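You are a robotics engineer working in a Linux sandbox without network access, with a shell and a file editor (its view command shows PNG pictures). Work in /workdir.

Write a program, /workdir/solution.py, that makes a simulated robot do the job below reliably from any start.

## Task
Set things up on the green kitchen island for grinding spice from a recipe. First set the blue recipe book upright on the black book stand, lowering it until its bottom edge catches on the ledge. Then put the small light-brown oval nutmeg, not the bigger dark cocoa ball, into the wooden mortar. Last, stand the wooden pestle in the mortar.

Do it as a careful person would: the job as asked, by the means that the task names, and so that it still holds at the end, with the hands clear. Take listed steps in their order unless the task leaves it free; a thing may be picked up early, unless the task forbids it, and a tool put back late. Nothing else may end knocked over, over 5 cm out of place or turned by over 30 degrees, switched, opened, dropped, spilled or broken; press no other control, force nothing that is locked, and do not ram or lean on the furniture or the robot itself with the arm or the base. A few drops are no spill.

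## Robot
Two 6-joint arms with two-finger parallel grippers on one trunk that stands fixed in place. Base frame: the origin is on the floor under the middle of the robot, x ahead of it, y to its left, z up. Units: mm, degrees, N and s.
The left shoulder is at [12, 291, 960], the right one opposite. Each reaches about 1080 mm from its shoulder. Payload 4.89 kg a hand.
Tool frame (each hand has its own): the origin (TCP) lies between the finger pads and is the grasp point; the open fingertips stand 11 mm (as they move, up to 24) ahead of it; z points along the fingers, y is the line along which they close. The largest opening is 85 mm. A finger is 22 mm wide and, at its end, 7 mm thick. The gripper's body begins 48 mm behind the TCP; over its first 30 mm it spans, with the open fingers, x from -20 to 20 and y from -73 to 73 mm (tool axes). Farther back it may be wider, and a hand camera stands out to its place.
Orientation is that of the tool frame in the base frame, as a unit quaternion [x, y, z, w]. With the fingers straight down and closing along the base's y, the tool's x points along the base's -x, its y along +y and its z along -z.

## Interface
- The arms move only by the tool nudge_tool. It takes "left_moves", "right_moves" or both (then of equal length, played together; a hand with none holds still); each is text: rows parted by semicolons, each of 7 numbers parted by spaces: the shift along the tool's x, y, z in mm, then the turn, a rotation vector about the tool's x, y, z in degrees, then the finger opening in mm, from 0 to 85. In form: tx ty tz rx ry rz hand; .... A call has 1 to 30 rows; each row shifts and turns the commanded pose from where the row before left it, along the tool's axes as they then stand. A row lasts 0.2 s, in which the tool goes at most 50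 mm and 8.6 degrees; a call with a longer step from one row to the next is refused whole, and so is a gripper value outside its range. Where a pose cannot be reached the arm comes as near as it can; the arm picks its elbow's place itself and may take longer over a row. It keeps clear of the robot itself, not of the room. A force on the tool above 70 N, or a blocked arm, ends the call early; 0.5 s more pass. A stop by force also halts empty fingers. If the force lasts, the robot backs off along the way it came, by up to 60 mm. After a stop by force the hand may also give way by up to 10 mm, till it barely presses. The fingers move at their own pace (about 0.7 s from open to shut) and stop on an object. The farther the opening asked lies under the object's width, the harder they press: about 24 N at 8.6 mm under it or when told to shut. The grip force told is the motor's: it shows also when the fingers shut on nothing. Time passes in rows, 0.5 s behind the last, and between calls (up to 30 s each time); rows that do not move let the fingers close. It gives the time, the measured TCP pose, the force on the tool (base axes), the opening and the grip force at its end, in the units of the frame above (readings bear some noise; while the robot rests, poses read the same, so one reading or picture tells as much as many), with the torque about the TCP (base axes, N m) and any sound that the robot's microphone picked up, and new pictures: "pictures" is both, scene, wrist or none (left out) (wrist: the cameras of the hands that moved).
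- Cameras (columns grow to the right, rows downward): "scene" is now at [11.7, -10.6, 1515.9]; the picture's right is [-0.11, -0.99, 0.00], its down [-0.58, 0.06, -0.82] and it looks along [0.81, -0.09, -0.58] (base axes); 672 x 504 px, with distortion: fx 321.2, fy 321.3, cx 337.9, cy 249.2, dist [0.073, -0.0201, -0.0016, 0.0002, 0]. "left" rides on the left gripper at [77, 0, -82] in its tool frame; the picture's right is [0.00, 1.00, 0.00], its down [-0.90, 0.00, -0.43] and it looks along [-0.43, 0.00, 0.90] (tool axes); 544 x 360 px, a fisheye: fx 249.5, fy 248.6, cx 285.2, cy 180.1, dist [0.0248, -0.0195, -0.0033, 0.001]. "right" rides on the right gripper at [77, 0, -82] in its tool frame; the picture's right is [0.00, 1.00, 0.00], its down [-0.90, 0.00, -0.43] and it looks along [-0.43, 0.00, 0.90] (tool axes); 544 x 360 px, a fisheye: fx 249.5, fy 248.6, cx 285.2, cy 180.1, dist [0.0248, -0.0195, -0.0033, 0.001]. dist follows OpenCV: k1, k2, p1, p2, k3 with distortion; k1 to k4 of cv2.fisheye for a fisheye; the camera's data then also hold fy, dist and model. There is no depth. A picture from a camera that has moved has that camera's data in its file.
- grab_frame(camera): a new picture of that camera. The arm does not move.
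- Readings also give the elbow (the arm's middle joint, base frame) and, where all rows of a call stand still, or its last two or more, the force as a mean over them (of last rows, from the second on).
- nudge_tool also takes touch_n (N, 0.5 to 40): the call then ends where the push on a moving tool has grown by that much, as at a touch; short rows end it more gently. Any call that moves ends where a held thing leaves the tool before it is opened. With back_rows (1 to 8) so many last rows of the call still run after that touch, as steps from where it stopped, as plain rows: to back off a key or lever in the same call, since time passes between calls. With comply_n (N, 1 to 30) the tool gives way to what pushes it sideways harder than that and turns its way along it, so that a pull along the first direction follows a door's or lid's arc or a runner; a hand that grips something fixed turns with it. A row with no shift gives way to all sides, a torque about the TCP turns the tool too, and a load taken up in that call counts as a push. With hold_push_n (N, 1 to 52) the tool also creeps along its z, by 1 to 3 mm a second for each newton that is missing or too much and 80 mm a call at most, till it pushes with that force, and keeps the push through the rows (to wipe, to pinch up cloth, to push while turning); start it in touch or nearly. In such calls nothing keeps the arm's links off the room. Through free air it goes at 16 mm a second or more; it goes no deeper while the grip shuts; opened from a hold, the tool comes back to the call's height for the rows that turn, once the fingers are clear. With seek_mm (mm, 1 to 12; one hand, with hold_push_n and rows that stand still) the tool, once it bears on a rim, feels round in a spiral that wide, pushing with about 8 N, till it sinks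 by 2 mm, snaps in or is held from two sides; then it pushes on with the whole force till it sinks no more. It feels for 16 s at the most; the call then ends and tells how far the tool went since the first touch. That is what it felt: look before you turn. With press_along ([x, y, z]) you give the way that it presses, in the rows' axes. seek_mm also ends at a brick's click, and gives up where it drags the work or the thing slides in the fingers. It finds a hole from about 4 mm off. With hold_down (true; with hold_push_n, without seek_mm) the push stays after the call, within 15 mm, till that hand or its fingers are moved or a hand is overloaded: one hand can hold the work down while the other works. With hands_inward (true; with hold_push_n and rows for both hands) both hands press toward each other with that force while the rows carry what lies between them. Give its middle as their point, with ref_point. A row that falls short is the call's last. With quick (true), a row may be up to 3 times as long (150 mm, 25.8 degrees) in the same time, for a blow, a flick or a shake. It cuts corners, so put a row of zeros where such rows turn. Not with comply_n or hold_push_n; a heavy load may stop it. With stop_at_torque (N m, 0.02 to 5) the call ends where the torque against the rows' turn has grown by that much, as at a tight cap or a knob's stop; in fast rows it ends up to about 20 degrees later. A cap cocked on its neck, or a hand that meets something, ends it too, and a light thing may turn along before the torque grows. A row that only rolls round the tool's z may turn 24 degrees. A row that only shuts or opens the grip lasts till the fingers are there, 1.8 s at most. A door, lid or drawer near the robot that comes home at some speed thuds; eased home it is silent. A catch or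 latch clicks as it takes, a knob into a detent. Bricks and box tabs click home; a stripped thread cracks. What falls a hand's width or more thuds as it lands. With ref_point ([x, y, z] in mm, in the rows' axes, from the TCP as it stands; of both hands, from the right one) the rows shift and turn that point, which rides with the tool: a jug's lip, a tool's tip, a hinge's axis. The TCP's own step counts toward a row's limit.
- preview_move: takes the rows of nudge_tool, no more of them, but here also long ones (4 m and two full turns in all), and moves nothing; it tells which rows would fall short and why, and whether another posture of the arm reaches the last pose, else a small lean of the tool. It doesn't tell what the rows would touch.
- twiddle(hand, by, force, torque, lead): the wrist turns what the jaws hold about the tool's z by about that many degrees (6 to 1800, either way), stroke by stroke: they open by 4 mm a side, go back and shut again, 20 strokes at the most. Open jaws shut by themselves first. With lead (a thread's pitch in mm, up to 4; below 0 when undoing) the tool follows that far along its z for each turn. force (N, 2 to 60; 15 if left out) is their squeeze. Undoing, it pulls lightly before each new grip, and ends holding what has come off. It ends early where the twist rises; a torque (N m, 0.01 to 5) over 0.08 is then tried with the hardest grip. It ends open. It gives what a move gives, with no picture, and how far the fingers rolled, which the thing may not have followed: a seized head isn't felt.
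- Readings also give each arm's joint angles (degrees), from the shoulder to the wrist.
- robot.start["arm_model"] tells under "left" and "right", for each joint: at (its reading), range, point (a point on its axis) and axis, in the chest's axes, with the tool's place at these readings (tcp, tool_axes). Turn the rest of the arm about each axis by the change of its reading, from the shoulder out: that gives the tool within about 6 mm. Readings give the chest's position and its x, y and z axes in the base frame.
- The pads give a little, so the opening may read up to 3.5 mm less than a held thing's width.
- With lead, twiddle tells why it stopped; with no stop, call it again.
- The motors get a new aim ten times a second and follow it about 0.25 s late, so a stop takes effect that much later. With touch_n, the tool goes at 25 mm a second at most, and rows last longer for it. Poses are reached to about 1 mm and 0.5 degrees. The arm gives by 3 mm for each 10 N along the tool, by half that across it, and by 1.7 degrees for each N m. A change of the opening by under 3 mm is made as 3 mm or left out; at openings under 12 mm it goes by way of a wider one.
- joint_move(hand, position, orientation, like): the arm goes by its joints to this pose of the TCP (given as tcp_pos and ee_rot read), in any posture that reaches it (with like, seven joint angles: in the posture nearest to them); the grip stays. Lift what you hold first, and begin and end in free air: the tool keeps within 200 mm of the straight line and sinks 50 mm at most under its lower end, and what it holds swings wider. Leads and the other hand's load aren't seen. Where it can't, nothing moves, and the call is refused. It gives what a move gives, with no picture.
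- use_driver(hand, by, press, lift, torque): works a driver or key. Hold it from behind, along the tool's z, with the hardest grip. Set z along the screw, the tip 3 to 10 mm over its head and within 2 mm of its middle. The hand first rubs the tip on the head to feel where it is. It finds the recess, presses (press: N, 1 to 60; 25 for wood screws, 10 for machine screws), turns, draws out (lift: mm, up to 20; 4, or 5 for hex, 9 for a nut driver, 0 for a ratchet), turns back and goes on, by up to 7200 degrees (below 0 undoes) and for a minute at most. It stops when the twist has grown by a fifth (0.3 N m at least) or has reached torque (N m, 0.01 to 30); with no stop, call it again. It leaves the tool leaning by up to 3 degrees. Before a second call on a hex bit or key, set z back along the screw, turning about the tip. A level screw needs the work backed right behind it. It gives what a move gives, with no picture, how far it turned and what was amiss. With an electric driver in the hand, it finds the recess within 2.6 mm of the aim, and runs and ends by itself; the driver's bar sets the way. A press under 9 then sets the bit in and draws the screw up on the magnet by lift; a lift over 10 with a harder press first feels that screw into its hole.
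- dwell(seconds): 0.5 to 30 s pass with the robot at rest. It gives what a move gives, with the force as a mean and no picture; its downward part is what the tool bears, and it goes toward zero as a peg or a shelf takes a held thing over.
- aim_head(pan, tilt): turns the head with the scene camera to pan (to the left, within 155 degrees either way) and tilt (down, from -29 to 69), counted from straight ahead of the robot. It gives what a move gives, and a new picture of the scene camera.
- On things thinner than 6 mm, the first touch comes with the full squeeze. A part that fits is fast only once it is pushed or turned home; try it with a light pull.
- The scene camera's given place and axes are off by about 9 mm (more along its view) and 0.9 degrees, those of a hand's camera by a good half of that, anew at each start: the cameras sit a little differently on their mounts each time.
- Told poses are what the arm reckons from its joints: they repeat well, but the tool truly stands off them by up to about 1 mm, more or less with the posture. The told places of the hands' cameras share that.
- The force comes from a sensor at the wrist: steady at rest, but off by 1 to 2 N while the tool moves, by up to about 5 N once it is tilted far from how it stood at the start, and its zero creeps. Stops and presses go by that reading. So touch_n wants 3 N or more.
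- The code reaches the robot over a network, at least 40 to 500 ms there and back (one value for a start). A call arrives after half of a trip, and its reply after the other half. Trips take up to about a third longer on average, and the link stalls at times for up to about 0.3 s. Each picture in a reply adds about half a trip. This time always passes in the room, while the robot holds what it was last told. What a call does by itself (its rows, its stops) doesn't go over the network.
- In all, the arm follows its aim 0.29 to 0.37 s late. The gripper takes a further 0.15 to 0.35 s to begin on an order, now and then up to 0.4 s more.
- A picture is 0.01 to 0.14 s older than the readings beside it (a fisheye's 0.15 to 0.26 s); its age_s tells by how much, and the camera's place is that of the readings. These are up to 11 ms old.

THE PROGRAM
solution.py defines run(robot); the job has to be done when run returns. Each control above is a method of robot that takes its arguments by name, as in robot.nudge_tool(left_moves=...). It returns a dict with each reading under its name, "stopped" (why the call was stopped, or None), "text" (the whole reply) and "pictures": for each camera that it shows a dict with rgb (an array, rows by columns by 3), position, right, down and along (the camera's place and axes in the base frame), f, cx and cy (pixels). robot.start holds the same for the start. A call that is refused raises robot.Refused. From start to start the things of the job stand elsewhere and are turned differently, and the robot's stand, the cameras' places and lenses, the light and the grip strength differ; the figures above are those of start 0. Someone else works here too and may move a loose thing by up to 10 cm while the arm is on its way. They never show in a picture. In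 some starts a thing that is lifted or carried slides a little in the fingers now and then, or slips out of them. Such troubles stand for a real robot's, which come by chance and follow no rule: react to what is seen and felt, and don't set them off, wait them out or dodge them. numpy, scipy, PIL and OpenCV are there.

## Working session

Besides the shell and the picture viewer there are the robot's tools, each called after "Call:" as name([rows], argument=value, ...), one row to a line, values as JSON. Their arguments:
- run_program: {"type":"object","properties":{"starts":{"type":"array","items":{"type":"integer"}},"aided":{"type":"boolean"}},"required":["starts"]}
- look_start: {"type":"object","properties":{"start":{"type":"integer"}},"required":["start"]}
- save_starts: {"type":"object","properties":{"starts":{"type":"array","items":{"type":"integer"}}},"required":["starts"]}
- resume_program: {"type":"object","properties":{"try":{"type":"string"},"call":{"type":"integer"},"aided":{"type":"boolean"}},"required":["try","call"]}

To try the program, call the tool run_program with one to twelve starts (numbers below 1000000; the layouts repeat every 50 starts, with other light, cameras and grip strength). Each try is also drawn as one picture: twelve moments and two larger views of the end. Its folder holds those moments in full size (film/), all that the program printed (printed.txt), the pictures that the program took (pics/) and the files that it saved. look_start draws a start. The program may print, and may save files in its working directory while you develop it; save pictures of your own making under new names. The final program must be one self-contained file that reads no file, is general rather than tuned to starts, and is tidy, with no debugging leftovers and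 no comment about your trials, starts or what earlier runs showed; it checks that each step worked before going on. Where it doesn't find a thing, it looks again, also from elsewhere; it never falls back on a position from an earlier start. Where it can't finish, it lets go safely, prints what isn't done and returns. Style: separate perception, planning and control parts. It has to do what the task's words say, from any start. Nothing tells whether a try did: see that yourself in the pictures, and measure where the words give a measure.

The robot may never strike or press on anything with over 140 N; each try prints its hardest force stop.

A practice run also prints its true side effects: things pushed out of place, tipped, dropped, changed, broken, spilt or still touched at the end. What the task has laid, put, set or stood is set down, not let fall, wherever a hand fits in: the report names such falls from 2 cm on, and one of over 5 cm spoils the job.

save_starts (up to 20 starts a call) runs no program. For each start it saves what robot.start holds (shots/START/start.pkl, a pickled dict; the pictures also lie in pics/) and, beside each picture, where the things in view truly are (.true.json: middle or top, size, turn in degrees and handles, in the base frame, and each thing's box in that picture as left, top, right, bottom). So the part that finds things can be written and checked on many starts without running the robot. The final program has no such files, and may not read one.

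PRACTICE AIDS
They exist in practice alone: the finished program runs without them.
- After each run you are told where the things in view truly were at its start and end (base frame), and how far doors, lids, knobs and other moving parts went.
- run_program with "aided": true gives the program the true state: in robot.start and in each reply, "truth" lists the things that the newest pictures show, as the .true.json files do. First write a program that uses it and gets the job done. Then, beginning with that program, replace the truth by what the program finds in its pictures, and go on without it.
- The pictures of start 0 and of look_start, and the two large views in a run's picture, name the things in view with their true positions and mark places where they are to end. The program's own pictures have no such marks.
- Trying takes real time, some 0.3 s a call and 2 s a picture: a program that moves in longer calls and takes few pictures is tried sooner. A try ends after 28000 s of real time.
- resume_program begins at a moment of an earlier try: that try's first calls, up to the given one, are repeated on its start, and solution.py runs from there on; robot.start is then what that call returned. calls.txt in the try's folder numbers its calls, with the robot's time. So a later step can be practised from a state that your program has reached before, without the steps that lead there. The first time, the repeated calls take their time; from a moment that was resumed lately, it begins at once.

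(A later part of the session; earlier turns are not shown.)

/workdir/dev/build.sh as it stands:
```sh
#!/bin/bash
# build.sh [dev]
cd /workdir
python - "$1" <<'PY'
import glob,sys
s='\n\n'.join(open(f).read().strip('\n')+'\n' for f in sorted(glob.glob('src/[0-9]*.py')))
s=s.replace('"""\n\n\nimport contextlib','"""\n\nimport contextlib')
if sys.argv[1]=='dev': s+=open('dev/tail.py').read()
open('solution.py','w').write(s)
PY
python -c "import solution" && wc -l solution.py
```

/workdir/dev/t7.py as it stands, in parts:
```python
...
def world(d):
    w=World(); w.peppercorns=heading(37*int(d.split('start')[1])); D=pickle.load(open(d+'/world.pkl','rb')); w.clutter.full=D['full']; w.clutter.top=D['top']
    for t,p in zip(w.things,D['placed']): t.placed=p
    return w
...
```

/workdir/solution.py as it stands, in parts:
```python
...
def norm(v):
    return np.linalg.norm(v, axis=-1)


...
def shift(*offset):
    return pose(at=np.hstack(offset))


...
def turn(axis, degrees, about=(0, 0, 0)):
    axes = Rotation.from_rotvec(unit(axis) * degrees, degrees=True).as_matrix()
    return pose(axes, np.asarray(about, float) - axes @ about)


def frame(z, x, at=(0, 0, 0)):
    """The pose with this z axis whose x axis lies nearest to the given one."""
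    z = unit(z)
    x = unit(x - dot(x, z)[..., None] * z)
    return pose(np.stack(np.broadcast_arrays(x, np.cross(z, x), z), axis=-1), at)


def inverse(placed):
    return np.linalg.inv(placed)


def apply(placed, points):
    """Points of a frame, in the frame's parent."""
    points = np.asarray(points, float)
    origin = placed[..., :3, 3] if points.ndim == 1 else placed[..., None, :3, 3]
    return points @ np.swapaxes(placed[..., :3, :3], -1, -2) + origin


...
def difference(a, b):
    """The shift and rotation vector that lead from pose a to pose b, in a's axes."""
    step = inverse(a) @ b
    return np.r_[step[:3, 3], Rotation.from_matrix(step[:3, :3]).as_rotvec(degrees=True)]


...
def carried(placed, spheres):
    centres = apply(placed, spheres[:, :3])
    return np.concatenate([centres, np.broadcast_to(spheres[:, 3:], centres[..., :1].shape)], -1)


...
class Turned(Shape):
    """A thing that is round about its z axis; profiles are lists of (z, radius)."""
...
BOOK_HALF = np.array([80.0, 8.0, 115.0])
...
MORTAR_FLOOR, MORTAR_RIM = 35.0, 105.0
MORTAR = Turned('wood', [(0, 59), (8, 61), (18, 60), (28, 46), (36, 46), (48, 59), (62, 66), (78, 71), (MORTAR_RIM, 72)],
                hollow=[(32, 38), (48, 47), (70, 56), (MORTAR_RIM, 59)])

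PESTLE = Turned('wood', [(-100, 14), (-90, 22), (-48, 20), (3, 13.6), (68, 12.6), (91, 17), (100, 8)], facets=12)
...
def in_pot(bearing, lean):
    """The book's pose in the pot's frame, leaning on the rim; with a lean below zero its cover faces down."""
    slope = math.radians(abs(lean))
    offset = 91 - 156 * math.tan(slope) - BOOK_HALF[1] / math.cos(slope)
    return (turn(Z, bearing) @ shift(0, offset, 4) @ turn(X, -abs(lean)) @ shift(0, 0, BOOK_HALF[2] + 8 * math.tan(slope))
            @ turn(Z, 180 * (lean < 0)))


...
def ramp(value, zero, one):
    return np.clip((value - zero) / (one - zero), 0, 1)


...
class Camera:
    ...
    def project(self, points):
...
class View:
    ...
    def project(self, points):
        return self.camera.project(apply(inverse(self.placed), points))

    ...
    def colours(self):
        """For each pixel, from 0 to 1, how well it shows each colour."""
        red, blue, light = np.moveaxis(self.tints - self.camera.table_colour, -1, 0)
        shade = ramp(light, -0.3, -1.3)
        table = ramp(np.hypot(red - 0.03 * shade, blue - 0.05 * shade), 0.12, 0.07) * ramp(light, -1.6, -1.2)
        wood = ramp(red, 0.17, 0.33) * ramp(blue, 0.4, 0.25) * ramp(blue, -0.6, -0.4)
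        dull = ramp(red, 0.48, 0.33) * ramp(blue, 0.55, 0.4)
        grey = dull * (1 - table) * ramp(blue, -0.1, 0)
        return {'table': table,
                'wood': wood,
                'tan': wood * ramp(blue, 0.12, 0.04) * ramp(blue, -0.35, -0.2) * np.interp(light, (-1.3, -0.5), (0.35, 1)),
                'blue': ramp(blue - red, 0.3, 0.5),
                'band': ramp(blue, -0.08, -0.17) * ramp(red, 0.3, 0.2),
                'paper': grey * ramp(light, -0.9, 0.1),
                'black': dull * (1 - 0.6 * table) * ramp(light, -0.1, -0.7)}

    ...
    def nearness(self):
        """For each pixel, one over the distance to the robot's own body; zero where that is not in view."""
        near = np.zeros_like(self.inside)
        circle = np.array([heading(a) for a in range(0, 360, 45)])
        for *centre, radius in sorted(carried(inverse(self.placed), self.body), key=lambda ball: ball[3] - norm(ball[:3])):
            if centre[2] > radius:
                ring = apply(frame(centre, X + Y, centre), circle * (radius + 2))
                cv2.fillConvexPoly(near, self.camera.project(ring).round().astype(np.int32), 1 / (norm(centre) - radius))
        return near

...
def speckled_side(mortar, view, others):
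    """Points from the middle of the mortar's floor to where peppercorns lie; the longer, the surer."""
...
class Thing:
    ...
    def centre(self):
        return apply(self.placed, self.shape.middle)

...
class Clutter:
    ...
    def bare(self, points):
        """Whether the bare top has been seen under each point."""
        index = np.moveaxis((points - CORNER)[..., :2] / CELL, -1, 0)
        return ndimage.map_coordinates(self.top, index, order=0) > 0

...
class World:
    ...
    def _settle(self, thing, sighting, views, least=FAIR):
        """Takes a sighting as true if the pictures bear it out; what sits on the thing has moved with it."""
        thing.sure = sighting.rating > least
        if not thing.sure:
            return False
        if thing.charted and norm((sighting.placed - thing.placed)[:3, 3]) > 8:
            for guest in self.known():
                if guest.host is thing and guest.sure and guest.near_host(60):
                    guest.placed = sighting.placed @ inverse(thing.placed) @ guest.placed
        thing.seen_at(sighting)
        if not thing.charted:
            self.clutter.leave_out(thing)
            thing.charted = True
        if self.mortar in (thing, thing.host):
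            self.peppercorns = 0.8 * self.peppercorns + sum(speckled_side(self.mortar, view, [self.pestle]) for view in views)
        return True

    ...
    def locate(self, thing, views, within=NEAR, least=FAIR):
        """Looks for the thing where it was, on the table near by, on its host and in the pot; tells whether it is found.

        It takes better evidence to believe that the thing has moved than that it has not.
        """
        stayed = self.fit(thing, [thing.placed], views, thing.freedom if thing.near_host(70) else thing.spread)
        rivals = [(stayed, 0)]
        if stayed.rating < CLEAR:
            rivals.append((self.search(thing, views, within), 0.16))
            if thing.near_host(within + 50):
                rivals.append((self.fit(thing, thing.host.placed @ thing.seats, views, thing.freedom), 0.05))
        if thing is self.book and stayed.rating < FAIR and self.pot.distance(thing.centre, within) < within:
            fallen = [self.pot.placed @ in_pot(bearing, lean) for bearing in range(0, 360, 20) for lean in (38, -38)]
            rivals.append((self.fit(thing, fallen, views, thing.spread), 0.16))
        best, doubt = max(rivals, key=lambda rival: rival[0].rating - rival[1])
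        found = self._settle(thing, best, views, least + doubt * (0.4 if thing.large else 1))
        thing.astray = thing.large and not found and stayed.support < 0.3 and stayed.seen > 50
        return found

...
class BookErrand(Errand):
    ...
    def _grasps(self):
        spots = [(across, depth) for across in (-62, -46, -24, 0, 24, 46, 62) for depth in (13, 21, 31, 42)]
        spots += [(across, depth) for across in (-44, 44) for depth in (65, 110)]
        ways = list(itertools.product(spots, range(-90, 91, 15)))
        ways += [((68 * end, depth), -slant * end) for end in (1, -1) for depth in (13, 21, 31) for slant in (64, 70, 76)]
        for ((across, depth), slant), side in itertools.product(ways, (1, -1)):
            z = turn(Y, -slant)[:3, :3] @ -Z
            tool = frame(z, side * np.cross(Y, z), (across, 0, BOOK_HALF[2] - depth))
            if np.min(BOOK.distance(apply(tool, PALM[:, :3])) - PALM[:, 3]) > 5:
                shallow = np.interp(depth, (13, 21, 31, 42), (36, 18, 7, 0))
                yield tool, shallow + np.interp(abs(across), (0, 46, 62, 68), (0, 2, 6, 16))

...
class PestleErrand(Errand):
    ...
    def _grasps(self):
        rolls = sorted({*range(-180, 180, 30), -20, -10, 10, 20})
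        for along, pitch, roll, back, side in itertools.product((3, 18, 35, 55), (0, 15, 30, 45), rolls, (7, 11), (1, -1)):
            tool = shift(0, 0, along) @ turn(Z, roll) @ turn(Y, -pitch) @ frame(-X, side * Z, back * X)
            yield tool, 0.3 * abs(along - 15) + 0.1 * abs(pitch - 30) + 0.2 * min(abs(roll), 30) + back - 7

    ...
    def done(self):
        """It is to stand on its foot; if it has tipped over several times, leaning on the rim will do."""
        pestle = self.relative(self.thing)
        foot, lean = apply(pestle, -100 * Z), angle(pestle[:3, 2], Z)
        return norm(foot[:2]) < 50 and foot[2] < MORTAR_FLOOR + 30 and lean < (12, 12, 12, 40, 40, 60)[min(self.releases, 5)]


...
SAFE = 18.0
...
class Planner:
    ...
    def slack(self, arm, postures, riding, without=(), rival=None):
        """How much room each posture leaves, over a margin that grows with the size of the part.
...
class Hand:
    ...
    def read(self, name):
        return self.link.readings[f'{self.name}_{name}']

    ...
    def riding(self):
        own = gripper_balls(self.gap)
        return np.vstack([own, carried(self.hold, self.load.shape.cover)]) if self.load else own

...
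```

```bash
cd /workdir; cat src/80_planner.py
```

```text
# =============================================================================
# Planning: grasps, placements, viewpoints and routes
# =============================================================================

STANDOFF = 90.0
SAFE = 18.0
PASS_COST, PARK_COST = 35.0, 200.0
OFFERS = np.array([shift(x, y, z) @ turn(Z, yaw) @ turn(X, -lean) for x in (420, 520) for y in (-130, 0, 130)
                   for z in (1130, 1260) for yaw in range(0, 360, 30) for lean in (-20, 0, 20)])


@dataclass
class Grasp:
    """A hand, its tool's pose in the thing's frame, and the opening and the distance to come in with."""
    hand: object
    grasp: np.ndarray
    gap: float
    standoff: float
    cost: float

    def way_in(self, errand):
        """The tool poses at which the hand waits, at which the fingers have come in, and at which they shut."""
        reached, tool = errand.way_in(errand.thing.placed, self.grasp)
        return np.array([reached @ backed(self.standoff), reached, tool])


def separation(spheres, others):
    """The least gap between each set of spheres and one other set."""
    points = spheres[..., :3]
    near = np.all((points > others[:, :3].min(axis=0) - 180) & (points < others[:, :3].max(axis=0) + 180), axis=-1)
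    gaps = np.full(near.shape, 120.0)
    parts = np.array_split(points[near], near.sum() // 2000 + 1)
    gaps[near] = np.concatenate([(cdist(part, others[:, :3]) - others[:, 3]).min(axis=1) for part in parts])
    return np.min(gaps - spheres[..., 3], axis=-1)


def crowding(grasps, held):
    """The cost of a gripper in each grasp of a flat thing being near one that holds it and then draws back."""
    leaving = np.vstack([carried(held @ backed(back), FOOTPRINT) for back in (0, 30, 60, STANDOFF)])
    gaps = separation(carried(grasps, FOOTPRINT), leaving)
    return np.where(gaps > 14, 3 * np.maximum(32 - gaps, 0), np.inf)


def homeward(arm, points):
    return unit((arm.base - points) * [1, 1, 0])


def effort(arm, starts, ends):
    """The cost of going from posture to posture, high where the tool would have to turn the long way round."""
    first, middle, last = (arm.tool(postures)[..., :3, :3] for postures in (starts, (starts + ends) / 2, ends))
    one, two, direct = (np.degrees(np.arccos(np.clip((np.sum(a * b, axis=(-2, -1)) - 1) / 2, -1, 1)))
                        for a, b in ((first, middle), (middle, last), (first, last)))
    return np.nan_to_num(arm.travel(starts, ends) / 200 + 0.5 * np.maximum(one + two - direct - 30, 0))


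class Planner:
    """leeway is how much of the safety margins a grasp or a placement may use up."""

    def __init__(self, world):
        self.world, self.leeway = world, 0
        self.random = np.random.default_rng(0)

    def slack(self, arm, postures, riding, without=(), rival=None):
        """How much room each posture leaves, over a margin that grows with the size of the part.

        riding are the balls on the tool, without the things to ignore, rival the other arm's balls.
        """
        result = np.full(postures.shape[:-1], -np.inf)
        reached = ~np.isnan(postures[..., 0])
        if not reached.any():
            return result
        spheres = arm.balls(postures[reached], riding)
        points, radii = spheres[..., :3], spheres[0, :, 3]
        low = (points[..., 2] < TABLE + 380) & (points[..., 0] > 280)
        gaps = np.full(low.shape, 130.0)
        gaps[low] = np.min([self.world.clutter.distance(points[low])]
                           + [thing.distance(points[low], 130) for thing in self.world.known(*without)], axis=0)
        above = np.where(low, points[..., 2] - TABLE, 130) + np.where(radii < 4, 7, 0)
        room = np.min(np.minimum(gaps, above) - 1.15 * radii, axis=-1)
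        riders = spheres[:, arm.OWN:][:, riding[:, 3] >= 8]
        own = norm(riders[:, :, None, :3] - spheres[:, None, :arm.UPPER, :3]) - riders[..., 3:] - radii[:arm.UPPER]
        room[(own.min(axis=(1, 2)) < 27) | np.any(low & (points[..., 2] - radii < TABLE + 1), axis=-1)] = -20
        others = MAST if rival is None else np.vstack([MAST, rival])
        result[reached] = np.minimum(room, separation(spheres, others) - 10)
        return result

    def tightness(self, slack):
        """The cost of having so little room to spare."""
        return np.where(slack > -self.leeway, 2 * np.maximum(8 - slack, 0), np.inf)

    def grasp_costs(self, hand, errand, placed, grasps, rival=None):
        """The opening and the standoff to come with, and the cost, for taking the thing at this pose by each grasp.

        At the edge of the arm's reach the standoff is shorter, as long as the fingertips stay off the thing.
        """
        reached, tools = errand.way_in(placed, grasps)
        backs = np.arange(STANDOFF, 39, -10)
        standoffs = backs[np.isnan(hand.arm.solve(reached @ backed(backs[:, None]))[..., 0]).argmin(axis=0)]
        stages = np.vstack([[tools], reached @ backed(np.outer((0, 0.28, 0.56, 1), standoffs))])
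        tips = apply(inverse(placed) @ stages[-1], [(side, 0, fingertip(errand.narrow)) for side in (-11, 0, 11)])
        postures = hand.arm.solve(stages)
        postures[:, np.isnan(postures).any(axis=(0, 2)) | (np.ptp(postures, axis=0).max(axis=-1) > 40)
                 | (errand.thing.shape.distance(tips).min(axis=-1) < 7)] = np.nan
        costs = []
        for extra, gap in enumerate(errand.wide):
            slack = np.min(self.slack(hand.arm, postures, gripper_balls(gap), [errand.thing], rival), axis=0)
            slack = np.minimum(slack, self.slack(hand.arm, np.where(slack[:, None] > -20, postures[0], np.nan),
                                                 gripper_balls(errand.narrow), [errand.thing], rival))
            costs.append(self.tightness(slack) + 6 * extra)
        cost = (np.min(costs, axis=0) + 0.3 * (STANDOFF - standoffs)
                + np.nan_to_num(hand.arm.travel(postures[-1], hand.posture)) / 250)
        for miss in errand.misses:
            cost += 20 * ((norm((tools - miss)[:, :3, 3]) < 16) & (angle(tools[:, :3, 2], miss[:3, 2]) < 12))
        return np.array(errand.wide)[np.argmin(costs, axis=0)], standoffs, cost

    def goal_costs(self, hand, errand, grasps, goals, favour=0):
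        """The cost of setting the thing down, for pairs of grasps and goals, and the postures to hover in.

        favour eases the margins by so many mm, so that a plan outlasts small changes in what is seen.
        No leeway lets the gripper reach into the target itself.
        """
        tools = goals @ grasps
        stages = [goals @ shift(errand.hover * part) @ grasps for part in (0.1, 0.5, 1)]
        postures = hand.arm.solve(np.stack([tools, *stages, tools @ backed(STANDOFF - 8 * favour)]))
        postures[:, np.isnan(postures).any(axis=(0, 2)) | (np.ptp(postures, axis=0).max(axis=-1) > 50)] = np.nan
        spheres = carried(tools, gripper_balls(errand.release))
        fits = np.min(errand.target.distance(spheres[..., :3], 50) - spheres[..., 3], axis=-1) > -1.5 - favour
        slack = np.where(fits, np.inf, -np.inf)
        for posture, gap in zip(postures, [errand.release] + [errand.narrow + 5] * 3 + [errand.release]):
            posture[slack <= -self.leeway] = np.nan
            slack = np.minimum(slack, self.slack(hand.arm, posture, gripper_balls(gap), [errand.thing]) + 2 + favour)
        spare = np.minimum(postures - Arm.LOW, Arm.HIGH - postures)[:4].min(axis=(0, 2))
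        return self.tightness(slack) + np.nan_to_num(np.maximum(13 - spare, 0)), postures[3]

    def placing_costs(self, hand, errand, grasps, starts=None):
        """The least cost of setting the thing down from each grasp."""
        goals = errand.goals()
        best = np.full(len(grasps), np.inf)
        for goal, cost in zip(goals.poses, goals.costs):
            left = best > cost + 15
            if left.any():
                costs, hovers = self.goal_costs(hand, errand, grasps[left], goal)
                if starts is not None:
                    costs += effort(hand.arm, starts[left], hovers)
                best[left] = np.minimum(best[left], cost + costs)
        return best

    def prospects(self, hands, errand):
        """For each hand and grasp, the cost of setting the thing down at once, and by way of the other hand."""
        grasps = errand.grasps
        direct = np.array([self.placing_costs(hand, errand, grasps.poses) for hand in hands])
        if np.isinf(direct.min()):
            raise NoWay(f'the {errand.target.name} is out of reach of both hands')
        errand.bearable = max(errand.bearable, direct.min() + 30)
        direct[direct > errand.bearable] = np.inf
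        crowded = np.array([crowding(grasps.poses, held) for held in grasps.poses])
        steps, passing = PASS_COST + grasps.costs + np.maximum(crowded, crowded.T), np.inf
        for _ in range(3):
            passing = np.min(steps + np.minimum(direct, passing)[::-1, None], axis=-1)
        return direct, passing

    def choose_grasp(self, hands, errand):
        """The best way to pick the thing up, with a view to setting it down, passing it on or parking it."""
        grasps, best = errand.grasps, None
        _, tools = errand.way_in(errand.thing.placed, grasps.poses)
        passes = self.prospects(hands, errand)[1] if errand.can_pass else np.full((2, len(tools)), PARK_COST)
        for hand, passing in zip(hands, passes):
            gaps, standoffs, costs = self.grasp_costs(hand, errand, errand.thing.placed, grasps.poses)
            lifted = hand.arm.solve(shift(errand.lift * Z + 60 * homeward(hand.arm, errand.thing.centre)) @ tools)
            costs += grasps.costs + 40 * np.isnan(lifted[:, 0])
            order = [i for i in np.argsort(costs)[:150 if errand.can_pass else 25] if np.isfinite(costs[i])]
            if order:
                placing = self.placing_costs(hand, errand, grasps.poses[order], hand.arm.solve(tools[order]))
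                totals = costs[order] + np.minimum(placing, passing[order])
                if totals.min() < (best.cost if best else np.inf):
                    i = order[totals.argmin()]
                    best = Grasp(hand, grasps.poses[i], gaps[i], standoffs[i], totals.min())
        if best is None:
            raise NoWay(f'no hand can take the {errand.thing.name} where it lies')
        return best

    def still_fits(self, errand, plan):
        return np.isfinite(self.grasp_costs(plan.hand, errand, errand.thing.placed, plan.grasp[None])[-1][0])

    def way_up(self, hand, errand):
        """Tool poses that raise the held thing without turning it, as far as there is room and reach."""
        slants = Z + np.outer((0.24, 0, -0.24), homeward(hand.arm, errand.thing.centre))
        tools = pose(at=slants[:, None] * np.arange(6, errand.lift, 6)[:, None]) @ hand.tool
        slack = self.slack(hand.arm, hand.arm.solve(tools), hand.riding(), [errand.thing])
        steps = np.cumprod(slack > min(slack[:, 0].max() - 2, SAFE), axis=1).sum(axis=1)
        return tools[steps.argmax(), :max(4, steps.max())]

    def choose_goal(self, hand, errand):
        """The best pose to set the held thing down in; one that it hovers over already is not given up lightly."""
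        goals = errand.goals()
        below = np.array([close(errand.thing.placed, goal @ shift(errand.hover)) for goal in goals.poses])
        costs, hovers = self.goal_costs(hand, errand, inverse(hand.hold), goals.poses, 2 + below)
        costs += goals.costs
        if costs.min() > errand.bearable:
            raise WrongGrasp(f'the {errand.target.name} is out of reach with this grasp')
        costs[costs > errand.bearable] = np.inf
        return goals.poses[np.argmin(costs + effort(hand.arm, hand.posture, hovers))]

    def choose_parking(self, hand, errand):
        """The tool pose that sets the held thing down as it lay: the book in its pot, others on the open table."""
        steps = [0] if errand.can_pass else range(-240, 241, 40)
        offsets = lattice(steps, steps, [0]).reshape(-1, 3)
        places = pose(at=offsets) @ errand.origin
        tools = places @ inverse(hand.hold)
        room = self.slack(hand.arm, hand.arm.solve(shift(0, 0, 70) @ tools), hand.riding(), [errand.thing])
        around = places[:, None, :3, 3] + lattice((-70, 0, 70), (-70, 0, 70), [0]).reshape(-1, 3)
        return tools[np.argmax(room + 100 * self.world.clutter.bare(around).mean(axis=1) - norm(offsets) / 20)]

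    def choose_pass(self, giver, taker, errand, offers=OFFERS):
        """Where the giver should hold the thing out, and how the taker should take it."""
        grasps, held = errand.grasps, inverse(giver.hold)
        onward = np.min(self.prospects((taker, giver), errand), axis=0)[0]
        costs = grasps.costs + crowding(grasps.poses, held) + onward
        order = [i for i in np.argsort(costs)[:50] if np.isfinite(costs[i])]
        postures = giver.arm.solve(offers @ held)
        reaching = effort(giver.arm, giver.posture, postures)
        reaching[np.isnan(giver.arm.solve(offers @ held @ backed(STANDOFF))[:, 0])] += 40
        reaching[self.slack(giver.arm, postures, giver.riding(), [errand.thing]) < 5 + SAFE * (len(offers) > 1)] = np.inf
        best = None
        for i in np.argsort(reaching)[:60]:
            if not order or not np.isfinite(reaching[i]):
                break
            rival = giver.arm.balls(postures[i], gripper_balls(errand.wide[0]))
            gaps, standoffs, taking = self.grasp_costs(taker, errand, offers[i], grasps.poses[order], rival)
            totals = reaching[i] + taking + costs[order]
            if totals.min() < (best[1].cost if best else np.inf):
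                k = totals.argmin()
                best = postures[i], Grasp(taker, grasps.poses[order[k]], gaps[k], standoffs[k], totals[k])
        if best is None:
            raise NoWay(f'the hands cannot pass the {errand.thing.name}')
        return best

    def viewpoints(self, hand, thing, placed, rival, taken, along=None):
        """Postures from which the hand's camera sees the thing, so placed, well, best first.

        The camera is to look from elsewhere than the eyes already taken and, if one is given, along a line.
        """
        centre = apply(placed, thing.shape.middle)
        ways = np.array([turn(Z, bearing)[:3, :3] @ turn(Y, -height)[:3, 0]
                         for bearing in range(0, 360, 20) for height in (18, 30, 45, 60, 80)])
        eyes = centre + np.vstack([ways * distance for distance in ((480, 540) if thing.astray else (280, 370, 480))])
        cameras = frame(centre - eyes, X + 0.01 * Z, eyes)
        marks, colours, _ = map(np.array, zip(*thing.shape.marks[:40:2]))
        points = apply(placed, marks)
        rays = points - eyes[:, None]
        sight = points[:, None] - rays[:, :, None] * np.linspace(0.08, 1, 30)[:, None]
        covered = separation(np.concatenate([sight, np.zeros_like(sight[..., :1])], -1), rival) < 0
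        covered |= hidden(points, eyes, self.world.known(thing))
        plain = np.array([thing.shape.colour_along(eye, marks) != colours for eye in apply(inverse(placed), eyes)])
        behind = points - rays * ((points[:, 2] - TABLE) / np.minimum(rays[..., 2], -1))[..., None]
        area = np.sqrt([np.linalg.det(np.cov(flat.T)) for flat in apply(inverse(cameras), points)[..., :2]])
        costs = (40 * covered.mean(axis=1) + 15 * plain.mean(axis=1) + 12 * (1 - self.world.clutter.bare(behind).mean(axis=1))
                 + 20 * (1 - area / area.max()) + norm(eyes - centre) / 50)
        for eye in taken:
            costs += 0.6 * np.maximum(55 - angle(eyes - centre, eye - centre), 0)
        if along is not None:
            costs += 60 * (1 - abs(dot(unit(eyes - centre), along)))
        tools = np.stack([cameras @ turn(Z, roll) @ turn(X, -12) @ inverse(CAMERA) for roll in range(0, 360, 45)])
        postures = hand.arm.solve(tools)
        costs = (costs + hand.arm.travel(postures, hand.posture) / 120).ravel()
        postures = postures.reshape(-1, 6)[np.argsort(costs)[:600]]
        return postures[self.slack(hand.arm, postures, hand.riding(), rival=rival) > 2 * SAFE]

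    def route(self, hand, goal, rival, swing=np.inf, short=0):
        """Legs of closely spaced postures that lead to the goal posture, or so far short of it, and the room at each.

        swing limits the lever by which the load's weight turns it in the fingers; leeway widens it.
        """
        if np.isnan(goal[0]):
            raise NoWay('the arm does not reach so far')
        arm, riding, without = hand.arm, hand.riding(), [hand.load]
        ends = np.array([hand.posture, goal])
        end_tools = arm.tool(ends)
        end_slack = self.slack(arm, ends, riding, without, rival)

        def lever(tools):
            arms = tools[..., :3, :3] @ apply(hand.hold, hand.load.shape.middle) if hand.load else 0 * Z
            return abs(dot(np.cross(arms, Z), tools[..., :3, 1]))

        def allowed(postures):
            tools = arm.tool(postures)
            away = norm(tools[:, None, :3, 3] - end_tools[:, :3, 3])
            needed = np.minimum(SAFE, np.min(end_slack - 2 + 0.1 * away, axis=1))
            return ((self.slack(arm, postures, riding, without, rival) >= needed)
                    & (lever(tools) <= max(swing, *(lever(end_tools) + 8)) + 10 * self.leeway))

        def stretch(a, b, step):
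            return np.linspace(a, b, math.ceil(arm.travel(a, b) / step) + 1)[1:]

        def free(a, b):
            return all(allowed(stretch(a, b, step)).all() for step in (90, 14) if arm.travel(a, b) > 0)

        stops = list(ends) if free(*ends) else self._detour(arm, ends, allowed, free)
        legs = []
        for leg in (stretch(a, b, 4) for a, b in zip(stops, stops[1:])):
            near = np.cumsum(norm(arm.tool(leg)[:, :3, 3] - end_tools[1, :3, 3]) < short) > 0
            if not near.all():
                legs.append((leg[~near], self.slack(arm, leg[~near], riding, without, rival)))
            if near.any():
                break
        return legs

    def _scatter(self, arm, ends, count, boldness):
        """Random postures over and between the two ends."""
        first, last = arm.tool(ends)
        share = np.clip(self.random.uniform(-0.4, 1.4, (count, 1)), 0, 1)
        tools = arm.tool(ends[0] + share * (ends[1] - ends[0]))
        tools[::2, :3, :3] = first[:3, :3] @ Rotation.from_rotvec(share[::2] * difference(first, last)[3:], True).as_matrix()
        size = boldness * self.random.uniform(0.1, 1.2, (count, 1))
        tools[:, :3, 3] += size * self.random.normal(150 * Z + 130 * homeward(arm, tools[:, :3, 3]), 70)
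        tools[:, :3, :3] @= Rotation.from_rotvec(size ** 2 * self.random.normal(0, 8, (count, 3)), True).as_matrix()
        postures = arm.solve(tools)
        return postures[~np.isnan(postures[:, 0])]

    def _detour(self, arm, ends, allowed, free):
        """The corners of a free way between the ends, found by growing a tree of postures from each."""
        trees = [[ends[:1]], [ends[1:]]]
        for boldness in (1, 1, 1.5, 2):
            nodes = self._scatter(arm, ends, 500, boldness)
            nodes = nodes[allowed(nodes)][:120]
            for node in sorted(nodes, key=lambda node: arm.travel(ends, node).sum() + self.random.uniform(0, 400)):
                ways = []
                for tree in trees:
                    nearest = sorted(tree, key=lambda way: arm.travel(way[-1], node))[:2]
                    way = next((np.vstack([way, node]) for way in nearest if free(way[-1], node)), None)
                    if way is not None:
                        tree.append(way)
                        ways.append(way)
                if len(ways) == 2:
                    corners, rest = [ends[0]], np.vstack([ways[0][1:], ways[1][-2::-1]])
                    while len(rest):
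                        farthest = next((i for i in range(len(rest) - 1, 0, -1) if free(corners[-1], rest[i])), 0)
                        corners, rest = corners + [rest[farthest]], rest[farthest + 1:]
                    return corners
        raise NoWay('there is no free way for the arm')
```

```bash
cd /workdir; cat src/90_control.py
```

```text
# =============================================================================
# Control: the hands
# =============================================================================

MAX_ROWS = 30
TOUCH, NUDGE = 4.0, 12.0


class Link:
    """The robot, with its latest readings."""

    def __init__(self, robot):
        self.robot, self.readings = robot, dict(robot.start)

    def call(self, control, **arguments):
        try:
            reply = getattr(self.robot, control)(**arguments)
        except self.robot.Refused as refusal:
            raise Trouble(f'{control} was refused: {refusal}') from refusal
        self.readings.update(reply)
        return reply


class Hand:
    """One arm with its gripper and camera; load is the thing it holds, and hold that thing's pose in the tool."""

    def __init__(self, link, name, side):
        self.link, self.name, self.arm = link, name, Arm(side)
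        self.camera = Camera(link.robot.start['pictures'][name])
        self.home = self.arm.solve(frame(-Z, -X, (400, 450 * side, 1350)))
        self.opening = OPEN
        self.load = self.hold = self.least_gap = None

    def read(self, name):
        return self.link.readings[f'{self.name}_{name}']

    @property
    def tool(self):
        return pose(Rotation.from_quat(self.read('ee_rot')).as_matrix(), self.read('tcp_pos'))

    @property
    def posture(self):
        return np.delete(self.read('joint angles'), 2)

    @property
    def gap(self):
        return self.read('finger_gap')

    def riding(self):
        own = gripper_balls(self.gap)
        return np.vstack([own, carried(self.hold, self.load.shape.cover)]) if self.load else own

    def balls(self, *postures):
        """The arm with its load, as it stands and in the given postures."""
        return self.arm.balls(np.array([self.posture, *postures]), self.riding()).reshape(-1, 4)

    def _nudge(self, steps, **options):
        rows = ';'.join(' '.join(f'{value:.3f}' for value in (*step, self.opening)) for step in steps)
        stopped = self.link.call('nudge_tool', **{f'{self.name}_moves': rows}, **options)['stopped']
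        if self.load:
            thing = self.load
            thing.placed = self.tool @ self.hold
            if self.gap < self.least_gap or 'left the tool' in str(stopped):
                self.load = None
                thing.drop()
                self.link.call('dwell', seconds=2)
                raise Trouble(f'the {thing.name} slipped out of the fingers')
        return stopped

    def _play(self, tools, **options):
        """Goes through the poses, one to a row; tells why it stopped early, if it did."""
        tools = list(tools)
        while tools:
            way = [self.tool, *line(self.tool, tools[0], 48), *tools[1:]]
            way, tools = way[:MAX_ROWS + 1], way[MAX_ROWS + 1:]
            stopped = self._nudge([difference(a, b) for a, b in zip(way, way[1:])], **options)
            if stopped:
                return stopped
            if norm(self.tool[:3, 3] - way[-1][:3, 3]) > 10:
                return 'it fell short'
        return None

    def move(self, tools):
        """Goes through the poses and comes to rest."""
        stopped = self._play([*tools, tools[-1], tools[-1]])
        if stopped:
            raise Blocked(f'the {self.name} arm did not get there: {stopped}')

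    def follow(self, legs):
        """Follows a route, slowly where it leaves little room, with a pause at each corner; if blocked, backs off."""
        tools = [self.tool]
        for postures, slack in legs:
            way = self.arm.tool(postures)
            paces = np.clip(1.2 * slack, 10, 30 if self.load else 42)
            for tool, following, pace in zip(way, way[1:], paces):
                step = difference(tools[-1], following)
                if max(norm(step[:3]), 6 * norm(step[3:])) > pace:
                    tools.append(tool)
            tools += [way[-1], way[-1]]
        try:
            self.move(tools)
        except Blocked:
            reached = np.argmin([norm(difference(self.tool, tool)) for tool in tools])
            self._play(tools[:reached][:-5:-1])
            raise

    def creep(self, *targets, step=4.0, force=TOUCH):
        """Feels its way through the target poses; tells whether it touched something."""
        corners = [self.tool, *targets]
        tools = np.concatenate([line(a, b, step) for a, b in zip(corners, corners[1:])])
        return bool(self._play(tools, touch_n=force))

    def withdraw(self):
        """Draws the fingers straight back, as far as the arm reaches and nothing is in the way."""
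        self.creep(self.tool @ backed(STANDOFF), step=5, force=NUDGE)

    def open_to(self, opening):
        """Opens or shuts the fingers; they then count as empty."""
        self.load, before, self.opening = None, self.opening, opening
        if opening != before:
            self._nudge([np.zeros(6)])

    def grip(self, errand, grasp):
        """Shuts the fingers on the errand's thing, no harder than the errand allows."""
        for opening in errand.squeezes:
            self.open_to(opening)
            if self.read('grip_force') > 3:
                break
        self.least_gap = max(errand.narrow, self.opening + 0.7)
        if not self.least_gap < self.gap < errand.broad:
            raise Trouble(f'the fingers did not get hold of the {errand.thing.name}')
        self.load, self.hold = errand.thing, inverse(grasp)


# =============================================================================
# Control: the job
# =============================================================================

# Each stop of a survey: the camera's place, the spot it looks at and the side that is up (left hand).
SURVEY = (((430, 400, 1420), (850, 250), (-1, 0.3, 0)), ((560, 300, 1380), (640, 300), (-0.7, -1, 0)),
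          ((520, 620, 1370), (640, 440), (-0.7, -1, 0)), ((730, 470, 1400), (740, 430), (0.2, -1, 0)),
          ((800, 170, 1400), (790, 170), (0.6, -1, 0)), ((470, 110, 1380), (600, 110), (0.1, -1, 0)))
TURNS = 30
LEEWAY = 3.0


class Job:
    def __init__(self, robot):
        self.link = Link(robot)
        self.hands = (Hand(self.link, 'right', -1), Hand(self.link, 'left', 1))
        self.world = World()
        self.planner = Planner(self.world)

    def other(self, hand):
        return self.hands[hand is self.hands[0]]

    def holder(self, thing):
        return next((hand for hand in self.hands if hand.load is thing), None)

    def travel(self, hand, posture, **limits):
        hand.follow(self.planner.route(hand, posture, self.other(hand).balls(), **limits))

    def go(self, hand, posture, **limits):
        """Travels, after sending the other hand home if it is in the way."""
        other = self.other(hand)
        sweep = hand.arm.balls(np.linspace(hand.posture, posture, 12), hand.riding())
        if not other.load and separation(sweep, other.balls()).min() < 30:
            self.travel(other, other.home)
        self.travel(hand, posture, **limits)

    def view(self, hand):
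        picture = self.link.call('grab_frame', camera=hand.name)['pictures'][hand.name]
        body = np.vstack([each.arm.balls(each.posture, gripper_balls(each.gap)) for each in self.hands])
        return View(picture, hand.camera, body)

    def look(self):
        return [self.view(hand) for hand in self.hands]

    def watch(self, hand, thing, placed, plans=(), views=()):
        """Turns a free hand's camera on a pose of the thing, clear of the postures planned for the other arm."""
        other = self.other(hand)
        eyes = [view.eye for view in views] + [apply(other.tool, CAMERA[:3, 3])]
        pivot = (placed @ inverse(other.hold))[:3, 1] if other.load is thing and thing.large else None
        for posture in self.planner.viewpoints(hand, thing, placed, other.balls(*plans), eyes, pivot)[:40:10]:
            with contextlib.suppress(NoWay):
                return self.travel(hand, posture)

    def survey(self):
        """Looks over the whole table with both hands' cameras."""
        views = []
        for hand in self.hands:
            mirror, own = np.array([1, hand.arm.side, 1]), []
            hand.open_to(OPEN)
            for eye, spot, up in SURVEY:
                self.go(hand, hand.arm.solve(looking(eye * mirror, (*spot, TABLE) * mirror, up * mirror)))
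                own.append(self.view(hand))
            if hand.camera.table_colour is None:
                learn_table_colour(own)
                calibrate(own, hand.tool)
            views += own
            self.travel(hand, hand.home)
        return views

    def find(self, thing, within=NEAR):
        """Finds a thing again, from where the cameras are or else from elsewhere; tells how far it has moved."""
        before, views = thing.centre, self.look()
        free = itertools.cycle(sorted((hand for hand in self.hands if not hand.load),
                                      key=lambda hand: norm(hand.arm.base - before)))
        for least in (FAIR, FAIR, 0.36, 0.33):
            if self.world.locate(thing, views, within, least):
                return views, norm(thing.centre - before)
            hand = next(free)
            self.watch(hand, thing, thing.placed, views=views)
            views = views[-4:] + [self.view(hand)]
        if not any(hand.load for hand in self.hands):
            views = views[-2:] + self.survey()
        if not self.world.locate(thing, views, np.inf, 0.3):
            raise Lost(f'the {thing.name} is not to be seen')
        return views, np.inf

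    def track(self, hand, views, plans=()):
        """Finds how the held thing sits in the fingers, from elsewhere if the views leave doubt."""
        other = self.other(hand)
        for _ in range(2):
            if self.world.follow(hand, views):
                return
            self.watch(other, hand.load, hand.load.placed, plans, views)
            views = views + [self.view(other)]
        self.world.follow(hand, views, FAIR / 2)

    def inspect(self, thing):
        """Looks at a thing from new sides, to learn where its neighbours are and how much room there is."""
        views = []
        for hand in 2 * [hand for hand in self.hands if not hand.load]:
            self.watch(hand, thing, thing.placed, views=views)
            views.append(self.view(hand))
            self.world.clutter.carve(views[-1])
        for other in self.world.things:
            if norm(other.centre - thing.centre) < 300 and not self.holder(other):
                self.world.locate(other, views)

    def take(self, errand, plan):
        """Comes in along the fingers and shuts them on the thing."""
        hand, (entry, reached, tool) = plan.hand, plan.way_in(errand)
        try:
            touched = hand.creep(entry, reached) or (not close(reached, tool) and hand.creep(tool, force=NUDGE))
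            if touched and norm(hand.tool[:3, 3] - tool[:3, 3]) > errand.shortfall:
                raise Trouble(f'the fingers met something on their way to the {errand.thing.name}')
            hand.grip(errand, plan.grasp @ inverse(tool) @ hand.tool if touched else plan.grasp)
        except Trouble:
            errand.misses.append(tool)
            hand.open_to(plan.gap)
            hand.move(line(hand.tool, entry, 8))
            raise

    def pick_up(self, errand):
        thing = errand.thing
        plan = self.planner.choose_grasp(self.hands, errand)
        hand = plan.hand
        waiting, *coming = hand.arm.solve(plan.way_in(errand))
        hand.open_to(plan.gap)
        self.go(hand, waiting)
        self.watch(self.other(hand), thing, thing.placed, coming)
        views, moved = self.find(thing)
        if (moved > 8 or errand.origin is not None) and self.world.pot.distance(thing.centre, 150) < 150:
            self.world.locate(self.world.pot, views)
        if moved > 8 or errand.done() or not self.planner.still_fits(errand, plan):
            return
        errand.origin, thing.sure, thing.evidence = thing.placed, False, 0
        self.take(errand, plan)
        hand.move(self.planner.way_up(hand, errand))

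    def put_back(self, hand, errand):
        """Sets the held thing down where it can be taken anew, or else straight below."""
        tool = shift(0, 0, -300) @ hand.tool
        with contextlib.suppress(NoWay):
            back = self.planner.choose_parking(hand, errand)
            self.go(hand, hand.arm.solve(shift(0, 0, 25) @ back), swing=errand.swing)
            tool = shift(0, 0, -6) @ back
        hand.creep(tool, step=3)
        hand.open_to(errand.wide[-1])
        hand.withdraw()

    def pass_over(self, giver, errand):
        """Passes the thing to the other hand, which can take it another way."""
        thing, taker = errand.thing, self.other(giver)
        posture, plan = self.planner.choose_pass(giver, taker, errand)
        self.go(giver, posture, swing=errand.swing)
        taker.open_to(plan.gap)
        self.watch(taker, thing, thing.placed)
        views = self.look()
        self.track(giver, views)
        _, plan = self.planner.choose_pass(giver, taker, errand, thing.placed[None])
        taker.open_to(plan.gap)
        self.travel(taker, taker.arm.solve(plan.way_in(errand)[0]))
        self.world.follow(giver, views + [self.view(taker)])
        self.take(errand, plan)
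        giver.open_to(errand.wide[0])
        giver.withdraw()
        self.travel(giver, giver.home)

    def line_up(self, hand, errand):
        """Brings the held thing over its goal, looking on the way, and gives that goal."""
        thing = errand.thing
        for attempt in range(6):
            goal = self.planner.choose_goal(hand, errand)
            hover, tool = (goal @ shift(offset) @ inverse(hand.hold) for offset in (errand.hover, 0 * Z))
            if attempt and close(thing.placed, goal @ shift(errand.hover)):
                return goal
            plans = hand.arm.solve(np.array([hover, tool, tool @ backed(STANDOFF)]))
            self.go(hand, plans[0], swing=errand.swing, short=0 if attempt else 120)
            if not attempt:
                self.watch(self.other(hand), thing, goal @ shift(errand.hover) if thing.large else goal, plans)
            views, _ = self.find(errand.target)
            if thing.large:
                self.track(hand, views, plans)
        raise Trouble(f'the {thing.name} does not come to rest over the {errand.target.name}')

    def set_down(self, hand, errand):
        """Lowers the held thing onto its target, and lets go once touch and pictures agree."""
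        thing, target, goal = errand.thing, errand.target, self.line_up(hand, errand)

        def tool(height):
            return goal @ shift(height * unit(errand.hover)) @ inverse(hand.hold)

        touched = (hand.creep(tool(norm(errand.hover)), tool(errand.early + 4))
                   or hand.creep(tool(-(errand.late or 0)), step=2))
        before, views = target.centre, self.look()
        self.world.locate(target, views)
        if thing.large:
            self.track(hand, views, hand.arm.solve(hand.tool @ backed(STANDOFF))[None])
        down, true = errand.is_down(goal), errand.is_true(goal)
        if not (down and true) or (errand.late and not touched) or norm(target.centre - before) > 12:
            if true and not down:
                errand.snags.append(apply(inverse(target.placed), goal[:3, 3]))
            hand.move(line(hand.tool, tool(norm(errand.hover)), 8))
            raise Trouble(f'the {thing.name} did not come down on the {target.name} as it should')
        errand.releases += 1
        hand.open_to(errand.release)
        hand.withdraw()

    def deliver(self, hand, errand):
        """Sets the held thing down on its target or, where this grasp will not do, changes the grasp."""
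        try:
            self.set_down(hand, errand)
        except NoWay as trouble:
            if errand.can_pass and isinstance(trouble, WrongGrasp):
                self.pass_over(hand, errand)
            elif self.planner.leeway > 2 * LEEWAY:
                self.put_back(hand, errand)
            else:
                raise

    def carry_out(self, errand):
        """Works at an errand, a step at a time, until its thing is seen to rest at the target."""
        thing, stuck, losses = errand.thing, False, 0
        self.planner.leeway = 0
        for _ in range(TURNS):
            hand = self.holder(thing)
            try:
                if stuck:
                    stuck = False
                    self.inspect(errand.target if hand else thing)
                elif hand:
                    self.deliver(hand, errand)
                elif not thing.sure:
                    self.find(thing, 2 * NEAR)
                elif not errand.done():
                    self.pick_up(errand)
                if thing.sure and not self.holder(thing) and errand.done():
                    return
            except Trouble as trouble:
                losses += isinstance(trouble, Lost)
                if losses > 3:
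                    raise
                print(f'Trying again: {trouble}.')
                stuck = isinstance(trouble, (NoWay, Blocked))
                if isinstance(trouble, NoWay):
                    self.planner.leeway = min(self.planner.leeway + LEEWAY, 4 * LEEWAY)
        raise Trouble('too many attempts failed')

    def run(self):
        errands = [kind(self.world) for kind in (BookErrand, NutmegErrand, PestleErrand)]
        try:
            self.world.chart(self.survey())
            while errands:
                self.carry_out(errands[0])
                errands.pop(0)
        except Trouble as trouble:
            print(f'Giving up: {trouble}. Not done: {", ".join(errand.words for errand in errands)}.')
        for hand in sorted(self.hands, key=lambda hand: hand.load is None):
            with contextlib.suppress(Trouble):
                if hand.load:
                    self.put_back(hand, errands[0])
                self.go(hand, hand.home)


def run(robot):
    Job(robot).run()
```

```bash
cd /workdir && python - <<'PY'
def sub(f,a,b):
    import glob
    p=glob.glob(f'src/{f}_*.py')[0]; s=open(p).read(); assert s.count(a)==1,(f,a,s.count(a)); open(p,'w').write(s.replace(a,b))
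sub('30',"""MORTAR = Turned('wood', [(0, 59), (8, 61), (18, 60), (28, 46), (36, 46), (48, 59), (62, 66), (78, 71), (MORTAR_RIM, 72)],
""","""MORTAR = Turned('wood',
                [(0, 59), (8, 61), (18, 60), (28, 46), (36, 46), (48, 59), (62, 66), (78, 71), (MORTAR_RIM, 72)],
""")
sub('30',"""    return (turn(Z, bearing) @ shift(0, offset, 4) @ turn(X, -abs(lean)) @ shift(0, 0, BOOK_HALF[2] + 8 * math.tan(slope))
            @ turn(Z, 180 * (lean < 0)))""","""    return (turn(Z, bearing) @ shift(0, offset, 4) @ turn(X, -abs(lean))
            @ shift(0, 0, BOOK_HALF[2] + BOOK_HALF[1] * math.tan(slope)) @ turn(Z, 180 * (lean < 0)))""")
sub('40',"""        grey = dull * (1 - table) * ramp(blue, -0.1, 0)
""","""        grey = dull * (1 - table) * ramp(blue, -0.1, 0)
        pale = np.interp(light, (-1.3, -0.5), (0.35, 1))
""")
sub('40',"ramp(blue, -0.35, -0.2) * np.interp(light, (-1.3, -0.5), (0.35, 1)),","ramp(blue, -0.35, -0.2) * pale,")
sub('40',"""        for *centre, radius in sorted(carried(inverse(self.placed), self.body), key=lambda ball: ball[3] - norm(ball[:3])):
            if centre[2] > radius:
                ring = apply(frame(centre, X + Y, centre), circle * (radius + 2))
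                cv2.fillConvexPoly(near, self.camera.project(ring).round().astype(np.int32), 1 / (norm(centre) - radius))
""","""        body = carried(inverse(self.placed), self.body)
        for *centre, radius in sorted(body, key=lambda ball: ball[3] - norm(ball[:3])):
            if centre[2] > radius:
                ring = self.camera.project(apply(frame(centre, X + Y, centre), circle * (radius + 2)))
                cv2.fillConvexPoly(near, ring.round().astype(np.int32), 1 / (norm(centre) - radius))
""")
sub('60',"""            self.peppercorns = 0.8 * self.peppercorns + sum(speckled_side(self.mortar, view, [self.pestle]) for view in views)
""","""            sides = [speckled_side(self.mortar, view, [self.pestle]) for view in views]
            self.peppercorns = 0.8 * self.peppercorns + sum(sides)
""")
sub('60','''"""Looks for the thing where it was, on the table near by, on its host and in the pot; tells whether it is found.''','''"""Tells whether the thing is found where it was, on the table near by, on its host or in the pot.''')
sub('70',"""        ways += [((68 * end, depth), -slant * end) for end in (1, -1) for depth in (13, 21, 31) for slant in (64, 70, 76)]
""","""        ways += [((68 * end, depth), -slant * end)
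                 for end in (1, -1) for depth in (13, 21, 31) for slant in (64, 70, 76)]
""")
sub('70',"""        for along, pitch, roll, back, side in itertools.product((3, 18, 35, 55), (0, 15, 30, 45), rolls, (7, 11), (1, -1)):
""","""        for along, pitch, roll, back, side in itertools.product((3, 18, 35, 55), (0, 15, 30, 45), rolls,
                                                                (7, 11), (1, -1)):
""")
sub('70',"""        return norm(foot[:2]) < 50 and foot[2] < MORTAR_FLOOR + 30 and lean < (12, 12, 12, 40, 40, 60)[min(self.releases, 5)]""","""        most = (12, 12, 12, 40, 40, 60)[min(self.releases, 5)]
        return norm(foot[:2]) < 50 and foot[2] < MORTAR_FLOOR + 30 and lean < most""")
sub('80',"""        reaching[self.slack(giver.arm, postures, giver.riding(), [errand.thing]) < 5 + SAFE * (len(offers) > 1)] = np.inf
""","""        room = self.slack(giver.arm, postures, giver.riding(), [errand.thing])
        reaching[room < 5 + SAFE * (len(offers) > 1)] = np.inf
""")
sub('80',"""        costs = (40 * covered.mean(axis=1) + 15 * plain.mean(axis=1) + 12 * (1 - self.world.clutter.bare(behind).mean(axis=1))
                 + 20 * (1 - area / area.max()) + norm(eyes - centre) / 50)
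""","""        busy = ~self.world.clutter.bare(behind)
        costs = (40 * covered.mean(axis=1) + 15 * plain.mean(axis=1) + 12 * busy.mean(axis=1)
                 + 20 * (1 - area / area.max()) + norm(eyes - centre) / 50)
""")
sub('80',"""        tools[::2, :3, :3] = first[:3, :3] @ Rotation.from_rotvec(share[::2] * difference(first, last)[3:], True).as_matrix()
""","""        shortest = Rotation.from_rotvec(share[::2] * difference(first, last)[3:], True)
        tools[::2, :3, :3] = first[:3, :3] @ shortest.as_matrix()
""")
PY
awk 'length>120 {print FILENAME": "FNR": "length}' src/*.py; dev/build.sh
python - <<'PY'
import ast,re,collections
s=open('/workdir/solution.py').read(); t=ast.parse(s)
words=collections.Counter()
for n in ast.walk(t):
    if isinstance(n,ast.Name) and isinstance(n.ctx,ast.Load): words[n.id]+=1
    if isinstance(n,ast.Attribute) and isinstance(n.ctx,ast.Load): words[n.attr]+=1
defs=set()
for n in ast.walk(t):
    if isinstance(n,(ast.FunctionDef,ast.ClassDef)): defs.add(n.name)
    if isinstance(n,ast.Name) and isinstance(n.ctx,ast.Store): defs.add(n.id)
    if isinstance(n,ast.Attribute) and isinstance(n.ctx,ast.Store): defs.add(n.attr)
    if isinstance(n,(ast.Import,ast.ImportFrom)):
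        for a in n.names: defs.add(a.asname or a.name)
print('unused',[d for d in defs if not words[d]])
for f in ast.walk(t):
    if isinstance(f,ast.FunctionDef):
        loads={n.id for n in ast.walk(f) if isinstance(n,ast.Name) and isinstance(n.ctx,ast.Load)}
        st={n.id for n in ast.walk(f) if isinstance(n,ast.Name) and isinstance(n.ctx,ast.Store)}|{a.arg for a in f.args.args}
        u=st-loads-{'_','self'}
        if u: print(f.name,u)
PY
grep -n "truth\|open(\|pickle\|print(" solution.py
```

```text
1897 solution.py
unused ['score', '_']
rough_poses {'score'}
1874:                print(f'Trying again: {trouble}.')
1888:            print(f'Giving up: {trouble}. Not done: {", ".join(errand.words for errand in errands)}.')
```

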